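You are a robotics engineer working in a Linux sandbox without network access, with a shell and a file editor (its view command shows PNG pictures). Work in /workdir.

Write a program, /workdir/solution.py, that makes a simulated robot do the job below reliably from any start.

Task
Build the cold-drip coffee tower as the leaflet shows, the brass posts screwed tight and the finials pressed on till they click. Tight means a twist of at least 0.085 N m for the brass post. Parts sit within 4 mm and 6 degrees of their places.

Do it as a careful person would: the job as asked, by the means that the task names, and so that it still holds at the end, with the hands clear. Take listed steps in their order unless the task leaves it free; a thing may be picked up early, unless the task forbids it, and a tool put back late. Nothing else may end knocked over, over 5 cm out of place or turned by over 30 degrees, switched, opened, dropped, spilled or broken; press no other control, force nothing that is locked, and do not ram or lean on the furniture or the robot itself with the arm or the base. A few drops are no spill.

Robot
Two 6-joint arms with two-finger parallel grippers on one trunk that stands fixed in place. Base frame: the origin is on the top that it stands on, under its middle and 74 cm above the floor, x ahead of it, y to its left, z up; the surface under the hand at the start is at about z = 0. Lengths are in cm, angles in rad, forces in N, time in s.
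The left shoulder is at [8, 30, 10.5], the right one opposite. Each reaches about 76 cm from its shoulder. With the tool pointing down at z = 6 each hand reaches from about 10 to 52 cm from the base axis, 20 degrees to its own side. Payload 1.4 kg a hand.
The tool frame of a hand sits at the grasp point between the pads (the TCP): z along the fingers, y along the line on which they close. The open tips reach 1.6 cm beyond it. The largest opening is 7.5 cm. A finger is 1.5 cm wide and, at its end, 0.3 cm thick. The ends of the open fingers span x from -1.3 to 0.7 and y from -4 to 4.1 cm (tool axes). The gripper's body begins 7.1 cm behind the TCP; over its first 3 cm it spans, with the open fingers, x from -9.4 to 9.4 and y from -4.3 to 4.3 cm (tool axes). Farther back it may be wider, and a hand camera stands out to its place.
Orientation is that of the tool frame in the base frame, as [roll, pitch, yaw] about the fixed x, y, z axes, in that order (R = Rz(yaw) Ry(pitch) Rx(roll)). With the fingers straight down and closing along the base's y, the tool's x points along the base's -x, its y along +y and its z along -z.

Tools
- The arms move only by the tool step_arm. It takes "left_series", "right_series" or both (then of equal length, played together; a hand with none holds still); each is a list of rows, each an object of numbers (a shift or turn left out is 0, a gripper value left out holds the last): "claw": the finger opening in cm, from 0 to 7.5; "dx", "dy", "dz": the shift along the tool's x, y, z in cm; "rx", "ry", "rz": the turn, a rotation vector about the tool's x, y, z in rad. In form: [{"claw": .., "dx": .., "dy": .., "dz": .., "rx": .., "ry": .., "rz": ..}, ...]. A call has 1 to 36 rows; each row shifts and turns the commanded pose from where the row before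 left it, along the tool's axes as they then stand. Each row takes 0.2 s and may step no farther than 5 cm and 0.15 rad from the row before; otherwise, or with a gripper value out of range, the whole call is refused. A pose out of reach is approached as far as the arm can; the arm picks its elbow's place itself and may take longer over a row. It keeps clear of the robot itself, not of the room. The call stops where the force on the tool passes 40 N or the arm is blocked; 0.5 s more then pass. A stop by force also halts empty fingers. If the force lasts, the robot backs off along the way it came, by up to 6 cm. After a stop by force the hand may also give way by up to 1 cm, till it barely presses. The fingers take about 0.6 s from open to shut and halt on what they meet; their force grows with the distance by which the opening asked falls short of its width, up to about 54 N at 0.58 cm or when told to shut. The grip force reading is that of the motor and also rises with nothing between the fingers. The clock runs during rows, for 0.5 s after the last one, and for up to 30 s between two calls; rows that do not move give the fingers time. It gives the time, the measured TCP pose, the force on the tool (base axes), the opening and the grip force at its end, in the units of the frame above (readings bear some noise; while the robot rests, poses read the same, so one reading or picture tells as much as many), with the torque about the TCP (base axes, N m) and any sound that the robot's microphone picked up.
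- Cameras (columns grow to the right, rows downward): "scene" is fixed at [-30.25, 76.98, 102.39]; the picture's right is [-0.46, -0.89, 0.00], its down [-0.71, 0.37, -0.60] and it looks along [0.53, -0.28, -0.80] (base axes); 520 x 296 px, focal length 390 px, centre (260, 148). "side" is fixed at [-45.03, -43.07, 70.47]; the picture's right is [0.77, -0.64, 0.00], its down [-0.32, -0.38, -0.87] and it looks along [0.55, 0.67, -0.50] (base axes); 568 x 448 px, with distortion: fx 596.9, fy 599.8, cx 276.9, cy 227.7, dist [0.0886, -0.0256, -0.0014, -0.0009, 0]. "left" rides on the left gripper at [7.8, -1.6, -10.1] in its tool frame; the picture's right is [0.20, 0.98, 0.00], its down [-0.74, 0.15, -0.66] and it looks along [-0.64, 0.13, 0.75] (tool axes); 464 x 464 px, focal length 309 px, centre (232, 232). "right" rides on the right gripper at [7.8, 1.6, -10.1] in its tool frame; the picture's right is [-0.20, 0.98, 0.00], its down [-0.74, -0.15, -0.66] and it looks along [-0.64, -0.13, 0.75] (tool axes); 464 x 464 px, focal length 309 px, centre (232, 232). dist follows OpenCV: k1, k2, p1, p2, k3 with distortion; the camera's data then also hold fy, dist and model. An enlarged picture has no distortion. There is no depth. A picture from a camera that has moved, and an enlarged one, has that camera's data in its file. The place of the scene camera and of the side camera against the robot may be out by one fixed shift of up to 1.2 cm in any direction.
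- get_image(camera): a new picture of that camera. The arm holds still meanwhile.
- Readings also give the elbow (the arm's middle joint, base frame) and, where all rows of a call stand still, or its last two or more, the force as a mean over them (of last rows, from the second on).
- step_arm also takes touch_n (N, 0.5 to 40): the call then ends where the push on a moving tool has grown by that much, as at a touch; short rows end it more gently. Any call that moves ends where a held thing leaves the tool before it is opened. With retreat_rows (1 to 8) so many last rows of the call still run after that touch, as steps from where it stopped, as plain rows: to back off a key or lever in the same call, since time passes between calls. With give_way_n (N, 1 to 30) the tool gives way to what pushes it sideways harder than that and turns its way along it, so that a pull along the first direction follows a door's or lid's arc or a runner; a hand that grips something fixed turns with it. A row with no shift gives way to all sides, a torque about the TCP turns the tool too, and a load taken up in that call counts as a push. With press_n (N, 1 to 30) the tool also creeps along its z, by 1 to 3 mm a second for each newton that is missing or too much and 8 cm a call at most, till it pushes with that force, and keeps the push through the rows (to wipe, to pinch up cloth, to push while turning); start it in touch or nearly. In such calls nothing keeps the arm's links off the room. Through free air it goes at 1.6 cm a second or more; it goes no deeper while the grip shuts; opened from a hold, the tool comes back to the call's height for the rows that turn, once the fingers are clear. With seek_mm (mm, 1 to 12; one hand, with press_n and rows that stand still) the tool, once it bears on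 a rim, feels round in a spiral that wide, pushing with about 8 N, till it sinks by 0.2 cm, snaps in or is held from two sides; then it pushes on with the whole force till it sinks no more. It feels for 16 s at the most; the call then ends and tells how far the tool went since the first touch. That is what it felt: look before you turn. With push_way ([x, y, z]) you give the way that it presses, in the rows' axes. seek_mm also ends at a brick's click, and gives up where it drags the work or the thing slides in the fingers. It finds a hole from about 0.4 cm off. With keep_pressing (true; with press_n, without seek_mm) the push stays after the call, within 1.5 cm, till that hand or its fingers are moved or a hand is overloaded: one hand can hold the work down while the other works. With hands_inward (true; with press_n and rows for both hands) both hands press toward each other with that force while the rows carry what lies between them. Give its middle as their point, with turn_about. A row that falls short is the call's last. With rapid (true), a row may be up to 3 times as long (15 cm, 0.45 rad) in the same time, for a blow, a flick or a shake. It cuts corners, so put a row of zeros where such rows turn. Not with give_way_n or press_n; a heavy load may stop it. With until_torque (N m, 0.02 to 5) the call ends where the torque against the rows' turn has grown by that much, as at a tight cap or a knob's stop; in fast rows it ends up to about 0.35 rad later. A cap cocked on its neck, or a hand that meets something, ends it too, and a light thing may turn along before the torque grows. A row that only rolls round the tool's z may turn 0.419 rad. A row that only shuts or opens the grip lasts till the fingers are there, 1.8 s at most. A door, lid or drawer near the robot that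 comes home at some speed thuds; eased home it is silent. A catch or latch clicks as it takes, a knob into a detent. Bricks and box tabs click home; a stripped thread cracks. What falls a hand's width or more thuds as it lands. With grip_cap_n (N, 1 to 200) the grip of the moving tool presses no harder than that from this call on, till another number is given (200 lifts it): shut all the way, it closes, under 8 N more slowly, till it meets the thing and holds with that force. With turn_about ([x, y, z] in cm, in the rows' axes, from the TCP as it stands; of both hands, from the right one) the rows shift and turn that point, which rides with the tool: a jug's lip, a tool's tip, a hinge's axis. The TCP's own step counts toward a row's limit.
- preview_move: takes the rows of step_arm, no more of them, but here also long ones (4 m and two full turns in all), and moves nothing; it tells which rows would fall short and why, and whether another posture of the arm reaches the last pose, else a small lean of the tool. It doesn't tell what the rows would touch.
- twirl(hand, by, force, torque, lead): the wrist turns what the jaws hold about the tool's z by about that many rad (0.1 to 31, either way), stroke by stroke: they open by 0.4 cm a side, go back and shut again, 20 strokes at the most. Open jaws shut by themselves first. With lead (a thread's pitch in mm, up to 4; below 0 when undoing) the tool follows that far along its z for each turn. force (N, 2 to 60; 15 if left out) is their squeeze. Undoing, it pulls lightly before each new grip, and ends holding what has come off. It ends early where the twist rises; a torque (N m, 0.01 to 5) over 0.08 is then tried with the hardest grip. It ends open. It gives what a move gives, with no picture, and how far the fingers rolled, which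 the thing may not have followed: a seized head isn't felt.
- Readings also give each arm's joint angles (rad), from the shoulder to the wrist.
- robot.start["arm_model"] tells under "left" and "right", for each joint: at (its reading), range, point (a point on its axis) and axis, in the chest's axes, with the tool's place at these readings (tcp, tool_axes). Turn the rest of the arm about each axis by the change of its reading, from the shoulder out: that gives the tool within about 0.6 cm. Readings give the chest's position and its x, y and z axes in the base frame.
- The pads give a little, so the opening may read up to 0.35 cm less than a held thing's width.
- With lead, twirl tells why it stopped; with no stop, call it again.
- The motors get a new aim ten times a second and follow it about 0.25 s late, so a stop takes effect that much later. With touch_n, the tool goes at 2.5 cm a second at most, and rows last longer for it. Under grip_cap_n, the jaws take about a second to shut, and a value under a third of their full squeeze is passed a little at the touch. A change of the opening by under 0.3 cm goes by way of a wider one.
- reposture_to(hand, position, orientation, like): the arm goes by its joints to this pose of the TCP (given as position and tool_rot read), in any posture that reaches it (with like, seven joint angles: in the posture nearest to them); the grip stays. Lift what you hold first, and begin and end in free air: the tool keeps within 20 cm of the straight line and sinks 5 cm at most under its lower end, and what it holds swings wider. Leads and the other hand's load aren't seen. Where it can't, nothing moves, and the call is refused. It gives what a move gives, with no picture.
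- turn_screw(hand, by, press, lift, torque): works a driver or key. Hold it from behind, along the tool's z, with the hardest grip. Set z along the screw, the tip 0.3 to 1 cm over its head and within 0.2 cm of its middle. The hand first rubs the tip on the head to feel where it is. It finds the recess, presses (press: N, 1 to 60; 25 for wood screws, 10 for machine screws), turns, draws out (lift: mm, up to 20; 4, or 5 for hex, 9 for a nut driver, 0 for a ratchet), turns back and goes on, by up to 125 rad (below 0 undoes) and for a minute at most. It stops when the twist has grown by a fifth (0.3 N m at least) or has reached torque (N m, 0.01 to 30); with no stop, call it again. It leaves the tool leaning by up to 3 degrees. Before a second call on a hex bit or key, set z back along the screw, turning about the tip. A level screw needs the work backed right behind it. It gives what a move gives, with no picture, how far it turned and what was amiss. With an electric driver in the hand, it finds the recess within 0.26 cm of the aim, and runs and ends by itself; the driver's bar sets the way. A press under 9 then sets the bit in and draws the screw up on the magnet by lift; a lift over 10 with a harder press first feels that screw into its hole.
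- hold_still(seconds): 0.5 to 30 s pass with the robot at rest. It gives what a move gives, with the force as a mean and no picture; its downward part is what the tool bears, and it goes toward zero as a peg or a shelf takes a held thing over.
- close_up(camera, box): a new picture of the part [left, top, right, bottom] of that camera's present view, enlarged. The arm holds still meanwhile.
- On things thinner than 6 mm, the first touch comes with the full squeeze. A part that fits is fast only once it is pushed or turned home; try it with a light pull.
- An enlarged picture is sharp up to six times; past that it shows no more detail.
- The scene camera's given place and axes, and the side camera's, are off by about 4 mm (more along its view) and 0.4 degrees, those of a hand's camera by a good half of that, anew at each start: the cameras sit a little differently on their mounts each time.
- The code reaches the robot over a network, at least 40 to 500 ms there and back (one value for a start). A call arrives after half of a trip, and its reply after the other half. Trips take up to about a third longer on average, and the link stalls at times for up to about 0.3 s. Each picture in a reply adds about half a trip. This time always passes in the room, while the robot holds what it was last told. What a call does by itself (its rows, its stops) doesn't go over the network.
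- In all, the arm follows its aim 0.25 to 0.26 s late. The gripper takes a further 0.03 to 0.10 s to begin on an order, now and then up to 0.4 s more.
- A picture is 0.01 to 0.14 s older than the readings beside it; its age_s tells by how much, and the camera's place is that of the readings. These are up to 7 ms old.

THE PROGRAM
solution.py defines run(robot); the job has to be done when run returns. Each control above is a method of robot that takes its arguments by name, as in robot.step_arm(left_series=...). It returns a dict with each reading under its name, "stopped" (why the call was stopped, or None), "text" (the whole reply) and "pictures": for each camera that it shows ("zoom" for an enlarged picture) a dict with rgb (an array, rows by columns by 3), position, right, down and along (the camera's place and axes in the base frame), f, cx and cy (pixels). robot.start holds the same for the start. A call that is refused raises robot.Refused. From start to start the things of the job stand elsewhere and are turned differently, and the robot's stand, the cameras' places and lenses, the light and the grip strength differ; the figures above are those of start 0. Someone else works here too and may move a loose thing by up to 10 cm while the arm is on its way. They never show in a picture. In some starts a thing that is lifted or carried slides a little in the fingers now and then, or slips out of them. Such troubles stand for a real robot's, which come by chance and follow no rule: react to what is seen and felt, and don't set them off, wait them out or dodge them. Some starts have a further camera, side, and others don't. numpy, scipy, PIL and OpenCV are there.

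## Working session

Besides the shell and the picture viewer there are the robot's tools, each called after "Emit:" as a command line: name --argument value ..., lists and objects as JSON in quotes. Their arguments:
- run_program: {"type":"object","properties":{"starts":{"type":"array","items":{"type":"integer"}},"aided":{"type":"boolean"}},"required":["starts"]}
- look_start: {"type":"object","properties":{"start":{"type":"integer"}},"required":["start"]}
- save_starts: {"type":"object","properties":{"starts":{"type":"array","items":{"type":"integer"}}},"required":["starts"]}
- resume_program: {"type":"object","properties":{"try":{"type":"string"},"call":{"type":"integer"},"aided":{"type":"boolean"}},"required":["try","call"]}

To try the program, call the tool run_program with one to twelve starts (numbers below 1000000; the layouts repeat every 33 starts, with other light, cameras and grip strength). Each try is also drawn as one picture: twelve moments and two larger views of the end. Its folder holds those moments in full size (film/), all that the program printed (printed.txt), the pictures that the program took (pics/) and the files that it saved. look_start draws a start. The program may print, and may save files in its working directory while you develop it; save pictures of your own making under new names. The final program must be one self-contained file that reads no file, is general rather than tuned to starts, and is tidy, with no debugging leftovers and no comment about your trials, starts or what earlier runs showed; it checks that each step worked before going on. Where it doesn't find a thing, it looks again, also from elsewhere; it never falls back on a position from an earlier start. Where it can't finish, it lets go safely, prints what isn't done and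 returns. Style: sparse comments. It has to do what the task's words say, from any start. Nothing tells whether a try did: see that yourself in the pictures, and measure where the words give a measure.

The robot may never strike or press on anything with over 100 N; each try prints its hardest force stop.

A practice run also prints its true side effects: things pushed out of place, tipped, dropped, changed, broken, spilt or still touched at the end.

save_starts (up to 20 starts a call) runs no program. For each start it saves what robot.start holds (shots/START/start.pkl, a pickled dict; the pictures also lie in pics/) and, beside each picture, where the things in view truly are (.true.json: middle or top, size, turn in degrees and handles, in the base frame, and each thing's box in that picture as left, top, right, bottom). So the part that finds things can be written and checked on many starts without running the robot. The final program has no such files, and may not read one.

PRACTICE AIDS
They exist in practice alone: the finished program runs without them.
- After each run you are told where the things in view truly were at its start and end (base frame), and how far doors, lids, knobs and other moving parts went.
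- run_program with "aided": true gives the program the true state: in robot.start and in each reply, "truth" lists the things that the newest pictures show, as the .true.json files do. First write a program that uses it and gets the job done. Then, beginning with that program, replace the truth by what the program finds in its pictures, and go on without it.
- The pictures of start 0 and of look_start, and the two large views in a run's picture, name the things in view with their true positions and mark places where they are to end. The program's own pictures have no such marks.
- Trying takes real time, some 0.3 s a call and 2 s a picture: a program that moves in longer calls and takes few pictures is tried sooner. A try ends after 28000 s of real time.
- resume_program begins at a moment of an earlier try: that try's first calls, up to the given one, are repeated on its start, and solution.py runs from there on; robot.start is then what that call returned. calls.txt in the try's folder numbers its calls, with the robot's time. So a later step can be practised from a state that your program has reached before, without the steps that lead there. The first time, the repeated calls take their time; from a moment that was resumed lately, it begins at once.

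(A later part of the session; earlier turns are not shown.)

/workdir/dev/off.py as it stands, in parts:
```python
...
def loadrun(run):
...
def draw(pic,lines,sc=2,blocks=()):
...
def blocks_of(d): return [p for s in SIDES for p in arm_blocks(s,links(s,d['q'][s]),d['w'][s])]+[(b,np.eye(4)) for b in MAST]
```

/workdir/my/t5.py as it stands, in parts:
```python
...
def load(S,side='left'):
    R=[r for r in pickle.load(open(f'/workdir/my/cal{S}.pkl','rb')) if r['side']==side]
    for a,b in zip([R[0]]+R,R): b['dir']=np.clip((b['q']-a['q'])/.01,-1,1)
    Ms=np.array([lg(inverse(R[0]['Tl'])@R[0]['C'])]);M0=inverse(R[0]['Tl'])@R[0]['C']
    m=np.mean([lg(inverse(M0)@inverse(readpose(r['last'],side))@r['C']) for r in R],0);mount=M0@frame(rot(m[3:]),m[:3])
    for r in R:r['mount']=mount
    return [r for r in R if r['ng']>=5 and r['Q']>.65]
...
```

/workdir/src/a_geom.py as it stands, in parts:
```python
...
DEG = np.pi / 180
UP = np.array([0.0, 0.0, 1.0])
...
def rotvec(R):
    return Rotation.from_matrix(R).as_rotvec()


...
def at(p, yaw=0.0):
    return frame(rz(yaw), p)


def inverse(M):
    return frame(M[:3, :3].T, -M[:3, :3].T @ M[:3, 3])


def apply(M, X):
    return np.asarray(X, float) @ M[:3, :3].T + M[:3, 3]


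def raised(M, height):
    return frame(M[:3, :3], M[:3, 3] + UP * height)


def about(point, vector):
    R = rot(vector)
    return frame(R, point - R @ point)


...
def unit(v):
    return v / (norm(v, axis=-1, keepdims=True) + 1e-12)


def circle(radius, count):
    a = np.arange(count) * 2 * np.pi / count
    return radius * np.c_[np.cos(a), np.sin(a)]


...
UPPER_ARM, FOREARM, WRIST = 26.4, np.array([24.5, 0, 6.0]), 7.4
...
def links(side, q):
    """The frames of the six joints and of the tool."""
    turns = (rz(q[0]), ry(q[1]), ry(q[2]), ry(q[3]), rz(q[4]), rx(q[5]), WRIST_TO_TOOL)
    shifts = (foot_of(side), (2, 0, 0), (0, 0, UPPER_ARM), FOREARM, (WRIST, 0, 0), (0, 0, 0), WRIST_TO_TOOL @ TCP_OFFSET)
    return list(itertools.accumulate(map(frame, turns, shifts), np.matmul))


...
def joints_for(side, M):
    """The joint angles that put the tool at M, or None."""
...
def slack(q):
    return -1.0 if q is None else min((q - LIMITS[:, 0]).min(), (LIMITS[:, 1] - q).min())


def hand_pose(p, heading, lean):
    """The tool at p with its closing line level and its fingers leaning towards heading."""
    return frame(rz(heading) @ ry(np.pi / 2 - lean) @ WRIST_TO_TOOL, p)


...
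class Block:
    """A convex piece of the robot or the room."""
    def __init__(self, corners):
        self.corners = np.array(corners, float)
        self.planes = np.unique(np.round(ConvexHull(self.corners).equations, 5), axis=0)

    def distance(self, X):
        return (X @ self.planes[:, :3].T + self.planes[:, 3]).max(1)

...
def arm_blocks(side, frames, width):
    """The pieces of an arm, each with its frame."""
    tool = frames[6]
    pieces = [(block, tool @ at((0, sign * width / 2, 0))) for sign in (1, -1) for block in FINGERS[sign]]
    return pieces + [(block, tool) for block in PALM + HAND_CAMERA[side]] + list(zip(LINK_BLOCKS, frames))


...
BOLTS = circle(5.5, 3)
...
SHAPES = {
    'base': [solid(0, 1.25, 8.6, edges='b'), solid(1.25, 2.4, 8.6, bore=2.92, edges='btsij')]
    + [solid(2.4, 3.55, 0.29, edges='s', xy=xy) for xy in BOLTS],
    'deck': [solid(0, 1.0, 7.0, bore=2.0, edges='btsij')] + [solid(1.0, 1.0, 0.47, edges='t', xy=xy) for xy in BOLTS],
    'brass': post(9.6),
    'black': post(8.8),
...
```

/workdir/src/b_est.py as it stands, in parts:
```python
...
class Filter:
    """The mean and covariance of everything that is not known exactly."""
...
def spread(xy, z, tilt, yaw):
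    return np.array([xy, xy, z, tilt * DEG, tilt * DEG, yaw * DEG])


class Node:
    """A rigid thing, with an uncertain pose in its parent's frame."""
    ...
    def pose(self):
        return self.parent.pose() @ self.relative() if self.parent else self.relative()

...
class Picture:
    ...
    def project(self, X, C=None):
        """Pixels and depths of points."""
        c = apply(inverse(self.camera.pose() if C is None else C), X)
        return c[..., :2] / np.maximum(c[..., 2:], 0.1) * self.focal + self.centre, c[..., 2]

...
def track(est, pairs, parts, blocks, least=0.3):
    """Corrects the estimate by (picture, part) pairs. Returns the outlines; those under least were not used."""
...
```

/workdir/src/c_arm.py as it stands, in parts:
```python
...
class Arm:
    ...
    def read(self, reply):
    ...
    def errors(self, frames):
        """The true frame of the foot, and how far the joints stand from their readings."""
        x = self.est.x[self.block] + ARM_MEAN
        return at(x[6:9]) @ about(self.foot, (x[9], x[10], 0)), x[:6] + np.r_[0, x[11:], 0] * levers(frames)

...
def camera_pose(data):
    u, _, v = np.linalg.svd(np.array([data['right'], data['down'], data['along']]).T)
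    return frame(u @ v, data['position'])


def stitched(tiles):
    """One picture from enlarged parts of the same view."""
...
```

View /workdir/my/a.png

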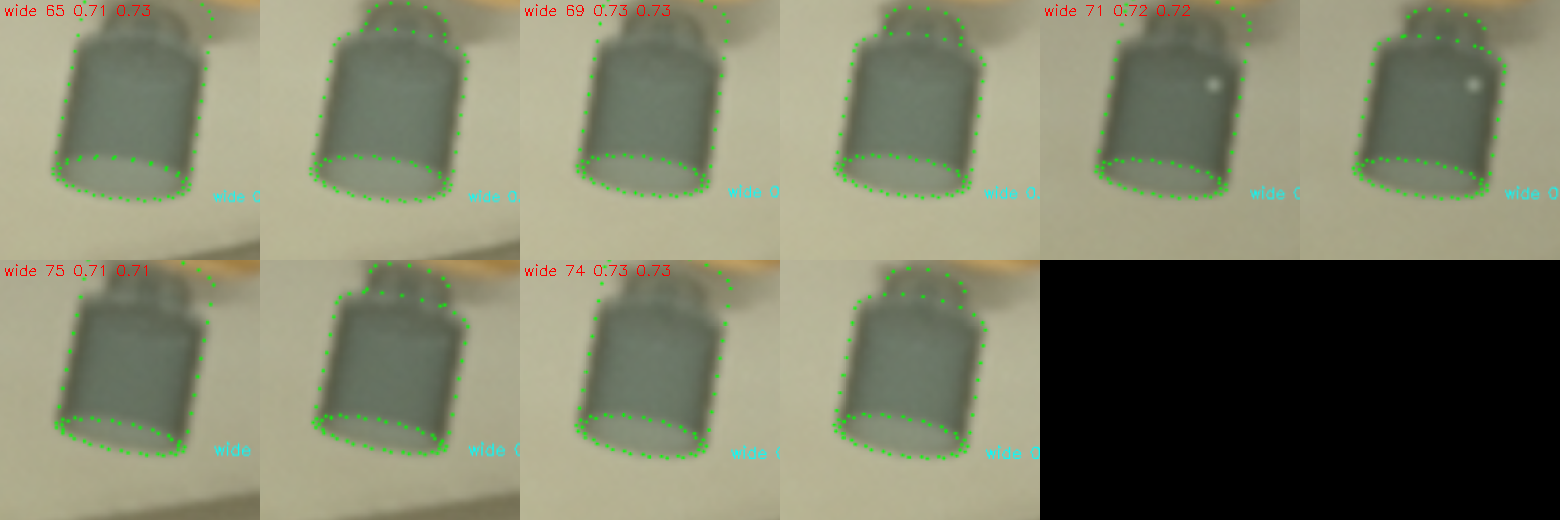

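```bash
cd /workdir; cat > src/e_plan.py <<'E'


# ---------------------------------------------------------------- keeping clear

def surface(kind):
    rings = []
    for x, y, z0, z1, r0, r1, bore, _ in SHAPES[kind]:
        wall = [(r0 + (r1 - r0) * u, z0 + (z1 - z0) * u) for u in np.linspace(0, 1, int(z1 - z0 + 1.9))]
        top = [(r, z1) for r in np.arange(bore, r1 - 0.2, 1.3)]
        rings += [np.c_[[x, y] + circle(r, n), np.full(n, z)] for r, z in wall + top for n in [int(6 * r + 5)]]
    return np.vstack(rings)


def hull_of(kind):
    return Block([(*p, z) for s in SHAPES[kind] for z in s[2:4] for p in s[:2] + circle(s[4] * 1.02, 16)])


SURFACE, HULL = {kind: surface(kind) for kind in SHAPES}, {kind: hull_of(kind) for kind in SHAPES}
PLATES = np.array([(x, y * s, 0.5) for x in range(0, 9) for y in range(20, 41) for s in (1, -1)], float)
PROBES = np.array([(0, 0, 8), (9, 0, -11), (-9, 0, -7), (0, 7, 0), (0, -7, 0)], float)
ROOMY, FAR = 1.8, 5.0


def robot_points(blocks):
    return np.vstack([apply(M, block.samples) for block, M in blocks])


class Space:
    """What one arm has to keep clear of: the things, the table, the rest of the robot and the fence."""

    def __init__(self, arm, things, robot, fence):
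        self.arm, self.side, self.fence = arm, arm.side, fence
        self.points, self.radii = np.vstack([things, robot]), np.r_[np.zeros(len(things)), np.full(len(robot), 2.5)]
        self.squares = (self.points ** 2).sum(1)
        self.stand, self.offsets = arm.errors(links(arm.side, arm.q))
        self.to_arm = inverse(self.stand)

    def frames(self, q):
        return [self.stand @ M for M in links(self.side, q + self.offsets)]

    def aim(self, M, spare=0.04):
        q = joints_for(self.side, self.to_arm @ M)
        return None if q is None or not usable(q - self.offsets, spare) else q - self.offsets

    def clearance(self, q, width, load=None, ground=0.0):
        """The least distance of the arm and its load, a (kind, pose in the tool's frame), from anything."""
        frames = self.frames(q)
        pieces = arm_blocks(self.side, frames, width)
        hand = pieces[:-4] + ([(HULL[load[0]], frames[6] @ load[1])] if load else [])
        pieces = hand + pieces[-3:]
        corners = np.vstack([apply(M, block.corners) for block, M in pieces])
        least = min(FAR, corners[:, 2].min() - ground, 6.5 - (corners[:, :2] @ self.fence[:, :2].T + self.fence[:, 2]).max())
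        own = np.vstack([self.arm.foot - np.outer(range(-2, 10, 2), UP), apply(frames[1], np.outer(range(4, 28, 3), UP))])
        centres = np.array([M[:3, :3] @ block.centre + M[:3, 3] for block, M in pieces])
        squares = self.squares - 2 * centres @ self.points.T + (centres ** 2).sum(1)[:, None]
        for k, (block, M) in enumerate(pieces):
            near = np.flatnonzero(squares[k] < (block.radius + least + 2.5) ** 2)
            if len(near):
                least = min(least, (block.distance((self.points[near] - M[:3, 3]) @ M[:3, :3]) - self.radii[near]).min())
            if k < len(hand):
                least = min(least, block.distance((own - M[:3, 3]) @ M[:3, :3]).min() - 5)
        return least

    def column(self, M, pivot, heights, plumb):
        """Tool poses and joint angles straight up from M. Above plumb the tool may lean about pivot to stay in reach."""
        way, lean = [], 0.0
        for height in heights:
            while (q := self.aim(pose := raised(about(pivot, -lean * M[:3, 1]) @ M, height))) is None:
                lean += 3 * DEG
                if height <= plumb or lean > 40 * DEG:
                    return None
            way.append((pose, q))
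        return way

    def route(self, goal, width, load=None, ground=0.0):
        """A clear path from where the arm stands, as a list of joint angles, or None."""
        def probes(q):
            return apply(links(self.side, q)[6], PROBES)

        def gap(a, b):
            return norm(a - b, axis=-1).max(-1)

        def spare(q):
            needed = min(ROOMY, *[max(room - 0.3, -0.3) + 0.15 * gap(probes(q), p) for room, p in ends])
            return self.clearance(q, width, load, ground) - needed if usable(q, -0.03) else -1

        def free(a, b):
            length = sum(itertools.starmap(gap, itertools.pairwise(probes(q) for q in np.linspace(a, b, 5)))) + 1e-6
            if length > 8 and spare((a + b) / 2) < 0:
                return False
            u = 0.5 / length
            while u < 1:
                room = spare(a + u * (b - a))
                if room < 0:
                    return False
                u += (room + 0.9) / length
            return True

        def shortened(path):
            for i, j in sorted(itertools.combinations(range(len(path)), 2), key=lambda pair: pair[0] - pair[1]):
                if j > i + 1 and free(path[i], path[j]):
                    return shortened(path[:i + 1] + path[j:])
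            return path

        start = self.arm.q
        ends = [(self.clearance(q, width, load, ground), probes(q)) for q in (start, goal)]
        if free(start, goal):
            return [start, goal]
        rng, trees = np.random.default_rng(0), [[[start]], [[goal]]]
        for turn in range(700):
            tree, other = trees[turn % 2], trees[1 - turn % 2]
            stem = tree[rng.integers(len(tree))] if turn % 3 else [start + rng.random() * (goal - start)]
            q = self.near(stem[-1], rng, 3 + 14 * rng.random())
            if q is None or spare(q) < 0.2:
                continue
            stem = min(tree, key=lambda path: travel(path[-1], q))
            if free(stem[-1], q):
                tree.append(stem + [q])
                link = min(other, key=lambda path: travel(path[-1], q))
                if free(q, link[-1]):
                    path = tree[-1] + link[::-1]
                    return shortened(path[::-1] if turn % 2 else path)
        return None

    def near(self, q, rng, distance):
        """A random pose near that of q, mostly higher up and nearer to the foot."""
        M = self.frames(q)[6]
        inward = unit((self.arm.foot - M[:3, 3]) * [1, 1, 0])
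        shift = distance * (0.55 * rng.normal(size=3) + 0.6 * UP + 0.3 * inward)
        M = at(shift) @ about(M[:3, 3], UP * rng.normal() * distance * 0.025) @ M
        way = self.column(about(M[:3, 3], M[:3, 1] * rng.normal() * distance * 0.015) @ M, M[:3, 3], [0], -1)
        return way and way[0][1]


def usable(q, spare):
    """Within the joints' ranges, and with the wrist well away from the first joint's axis."""
    pitch = q[1] + q[2]
    wrist = 2 + UPPER_ARM * np.sin(q[1]) + FOREARM @ (np.cos(pitch), 0, np.sin(pitch)) + WRIST * np.cos(pitch + q[3])
    return slack(q) > spare and wrist > 7 and abs(q[4]) < 1.35 and q[2] > -1.15


def travel(a, b):
    return norm((a - b) * [1.3, 1.3, 1, 0.7, 0.6, 0.5])


def paced(side, path, step, turn):
    """Joint angles, one for each row, along a path: at most step cm and turn rad apart, slower at ends and corners."""
    rows = []
    for a, b in itertools.pairwise(path):
        poses = [links(side, q)[6] for q in np.linspace(a, b, 9)]
        steps = [max(norm(B[:3, 3] - A[:3, 3]) / step, norm(rotvec(A[:3, :3].T @ B[:3, :3])) / turn, 1e-6)
                 for A, B in itertools.pairwise(poses)]
        total = sum(steps)
        shares = np.r_[0.5, np.ones(int(total)), 0.5, 0.2] if total > 0.6 else np.ones(1)
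        reached = np.interp(np.cumsum(shares) / shares.sum() * total, np.r_[0, np.cumsum(steps)], np.linspace(0, 1, 9))
        rows += [a + u * (b - a) for u in reached]
    return rows
E
python - <<'E'
s=open('/workdir/src/a_geom.py').read()
s=s.replace("""        self.planes = np.unique(np.round(ConvexHull(self.corners).equations, 5), axis=0)
""","""        hull = ConvexHull(self.corners)
        self.corners, self.planes = self.corners[hull.vertices], np.unique(np.round(hull.equations, 5), axis=0)
        self.centre = (self.corners.min(0) + self.corners.max(0)) / 2
        self.radius = norm(self.corners - self.centre, axis=1).max()
        edges = np.vstack([np.linspace(*hull.points[face[[k, k - 1]]], 20) for face in hull.simplices for k in range(3)])
        self.samples = edges[np.unique(np.round(edges / 2.5), axis=0, return_index=True)[1]]
""")
open('/workdir/src/a_geom.py','w').write(s)
E
cat > my/t14.py <<'E'
exec(open('/workdir/dev/off.py').read())
# clearance of the hand among the brass posts
pts=np.vstack([apply(at((*b,2.4)),SURFACE['brass']) for b in BOLTS])
G=np.array([-.1,0,.8])
for name,tip,w in (('beaker',8.65-1.2+.0,5.6+.6),('beaker +.7',8.65-1.2+.7,5.6+.6),('collar',8.75,5.6+.6)):
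    print(name)
    for th in range(-10,55,5):
        row=[]
        for hd in range(0,61,6):
            M=hand_pose((0,0,0),hd*DEG,th*DEG);low=apply(M,[(.7,0,1.6),(-.6,0,1.6)])[:,2].min();g=apply(M,G);M[:3,3]=[-g[0],-g[1],tip-low]
            row.append(min(b.distance(apply(inverse(F),pts)).min() for b,F in arm_blocks('left',[np.eye(4)]*6+[M],w)[:-4]))
        print(th,np.round(row,1))
ims=[]
for S in (1,3,13,19):
    pics,truth=loadrun(f'015_start{S}');d=stitched([d for d in pics if d['tag']=='tile']);est=Filter();cam=Node(est,'c',camera_pose(d),[.8,.8,.8,.007,.007,.007]);p=Picture(cam,d)
    parts=[Node(est,k[0],at([k[1],k[2],t['foot_top_z'][0]],np.radians(t['yaw']+90)),spread(.01,.01,.05,.3)) for k,t in truth.items() if k[0] in SHAPES]
    ls=track(est,[(p,x) for x in parts],parts,blocks_of(d));im=draw(p,ls,1,blocks_of(d))
    v=[x for x in parts if x.kind=='valve'][0];R=v.pose()@at((0,0,-1.1),np.pi/2)@at((-8.75,0,0))
    for x,y in p.project(np.vstack([PLATES,apply(R,SURFACE['rack'])[::2]]))[0]: cv2.circle(im,(int(x),int(y)),0,(255,255,0),-1)
    c=p.project(np.array([20,26,5.]))[0];ims.append(cv2.getRectSubPix(im,(640,480),tuple(map(float,c))))
cv2.imwrite('/workdir/my/a.png',np.vstack([np.hstack(ims[:2]),np.hstack(ims[2:])]))
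E
python my/t14.py
```

```text
beaker
-10 [ 0.3  0.3  0.3  0.4  0.  -0.5 -0.7 -0.9 -1.  -1.  -0.9]
-5 [ 0.7  0.7  0.5  0.2  0.1 -0.4 -0.6 -0.9 -1.  -1.  -0.9]
0 [ 1.1  0.6  0.3  0.  -0.1 -0.3 -0.6 -0.9 -1.1 -1.1 -0.8]
5 [ 0.8  0.3  0.  -0.2 -0.1 -0.1 -0.5 -0.9 -1.  -0.9 -0.7]
10 [ 0.4  0.1 -0.2 -0.2 -0.1 -0.  -0.3 -0.8 -0.9 -0.8 -0.6]
15 [ 0.1 -0.4 -0.4 -0.2 -0.1  0.  -0.1 -0.4 -0.7 -0.7 -0.4]
20 [-0.4 -0.6 -0.4 -0.1 -0.   0.1  0.1  0.1 -0.2 -0.5 -0.3]
25 [-0.8 -0.6 -0.3 -0.1  0.1  0.2  0.2  0.2  0.1 -0.  -0.1]
30 [-0.9 -0.9 -0.6 -0.3 -0.   0.   0.2  0.3  0.3  0.2  0.1]
35 [-0.9 -1.  -0.9 -0.6 -0.2 -0.3 -0.3 -0.2 -0.1 -0.  -0. ]
40 [-0.9 -1.  -1.  -0.6 -0.3 -0.4 -0.6 -0.6 -0.6 -0.6 -0.6]
45 [-0.9 -1.  -1.  -0.9 -0.4 -0.4 -0.6 -0.7 -0.8 -0.9 -0.9]
50 [-0.8 -1.1 -1.  -0.9 -0.8 -0.4 -0.5 -0.7 -0.8 -0.9 -0.9]
beaker +.7
-10 [ 1.   0.9  0.7  0.4  0.1 -0.4 -0.6 -0.9 -1.  -1.  -0.7]
-5 [ 1.2  0.8  0.6  0.4  0.  -0.2 -0.6 -0.9 -1.  -0.9 -0.6]
0 [ 1.1  0.6  0.3  0.2  0.1 -0.1 -0.5 -0.8 -0.9 -0.9 -0.6]
5 [ 0.8  0.5  0.2  0.   0.1  0.  -0.5 -0.8 -0.9 -0.7 -0.5]
10 [ 0.6  0.2 -0.1  0.   0.1  0.1 -0.2 -0.6 -0.8 -0.6 -0.3]
15 [ 0.3 -0.2 -0.1  0.1  0.2  0.3  0.2 -0.1 -0.4 -0.5 -0.2]
20 [-0.2 -0.4 -0.1  0.1  0.2  0.3  0.3  0.3  0.1 -0.2 -0.1]
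25 [-0.5 -0.4 -0.1  0.1  0.3  0.4  0.4  0.4  0.4  0.2  0.1]
30 [-0.7 -0.7 -0.3  0.1  0.3  0.4  0.5  0.5  0.5  0.4  0.3]
35 [-0.7 -1.  -0.8 -0.5 -0.1  0.2  0.2  0.2  0.3  0.4  0.4]
40 [-0.7 -1.1 -1.  -0.7 -0.4  0.  -0.  -0.1 -0.1 -0.1 -0.1]
45 [-0.7 -1.  -1.  -0.9 -0.4  0.  -0.1 -0.2 -0.3 -0.4 -0.4]
50 [-0.7 -1.  -1.  -0.9 -0.4 -0.  -0.1 -0.2 -0.4 -0.4 -0.5]
collar
-10 [ 1.   0.9  0.7  0.6  0.  -0.2 -0.5 -0.8 -0.9 -0.8 -0.5]
-5 [ 1.1  0.8  0.5  0.5  0.2 -0.1 -0.5 -0.8 -0.9 -0.7 -0.4]
0 [ 1.1  0.8  0.5  0.2  0.3 -0.  -0.5 -0.8 -0.8 -0.6 -0.4]
5 [ 0.9  0.6  0.3  0.2  0.3  0.1 -0.4 -0.7 -0.8 -0.5 -0.3]
10 [ 0.7  0.3  0.1  0.2  0.4  0.3 -0.  -0.3 -0.6 -0.4 -0.1]
15 [ 0.4  0.   0.1  0.3  0.4  0.4  0.5  0.2 -0.1 -0.2 -0. ]
20 [ 0.  -0.2  0.1  0.3  0.4  0.5  0.5  0.5  0.4  0.   0.1]
25 [-0.3 -0.2  0.1  0.3  0.5  0.6  0.6  0.6  0.5  0.4  0.3]
30 [-0.5 -0.4  0.   0.3  0.5  0.6  0.7  0.7  0.6  0.5  0.5]
35 [-0.6 -0.7 -0.5 -0.1  0.2  0.5  0.7  0.6  0.6  0.6  0.7]
40 [-0.6 -0.9 -0.9 -0.6 -0.2  0.2  0.4  0.3  0.3  0.3  0.3]
45 [-0.5 -0.9 -1.  -0.8 -0.4  0.   0.3  0.2  0.1  0.  -0. ]
50 [-0.5 -0.9 -1.  -0.9 -0.4  0.   0.3  0.1  0.  -0.  -0.1]
```

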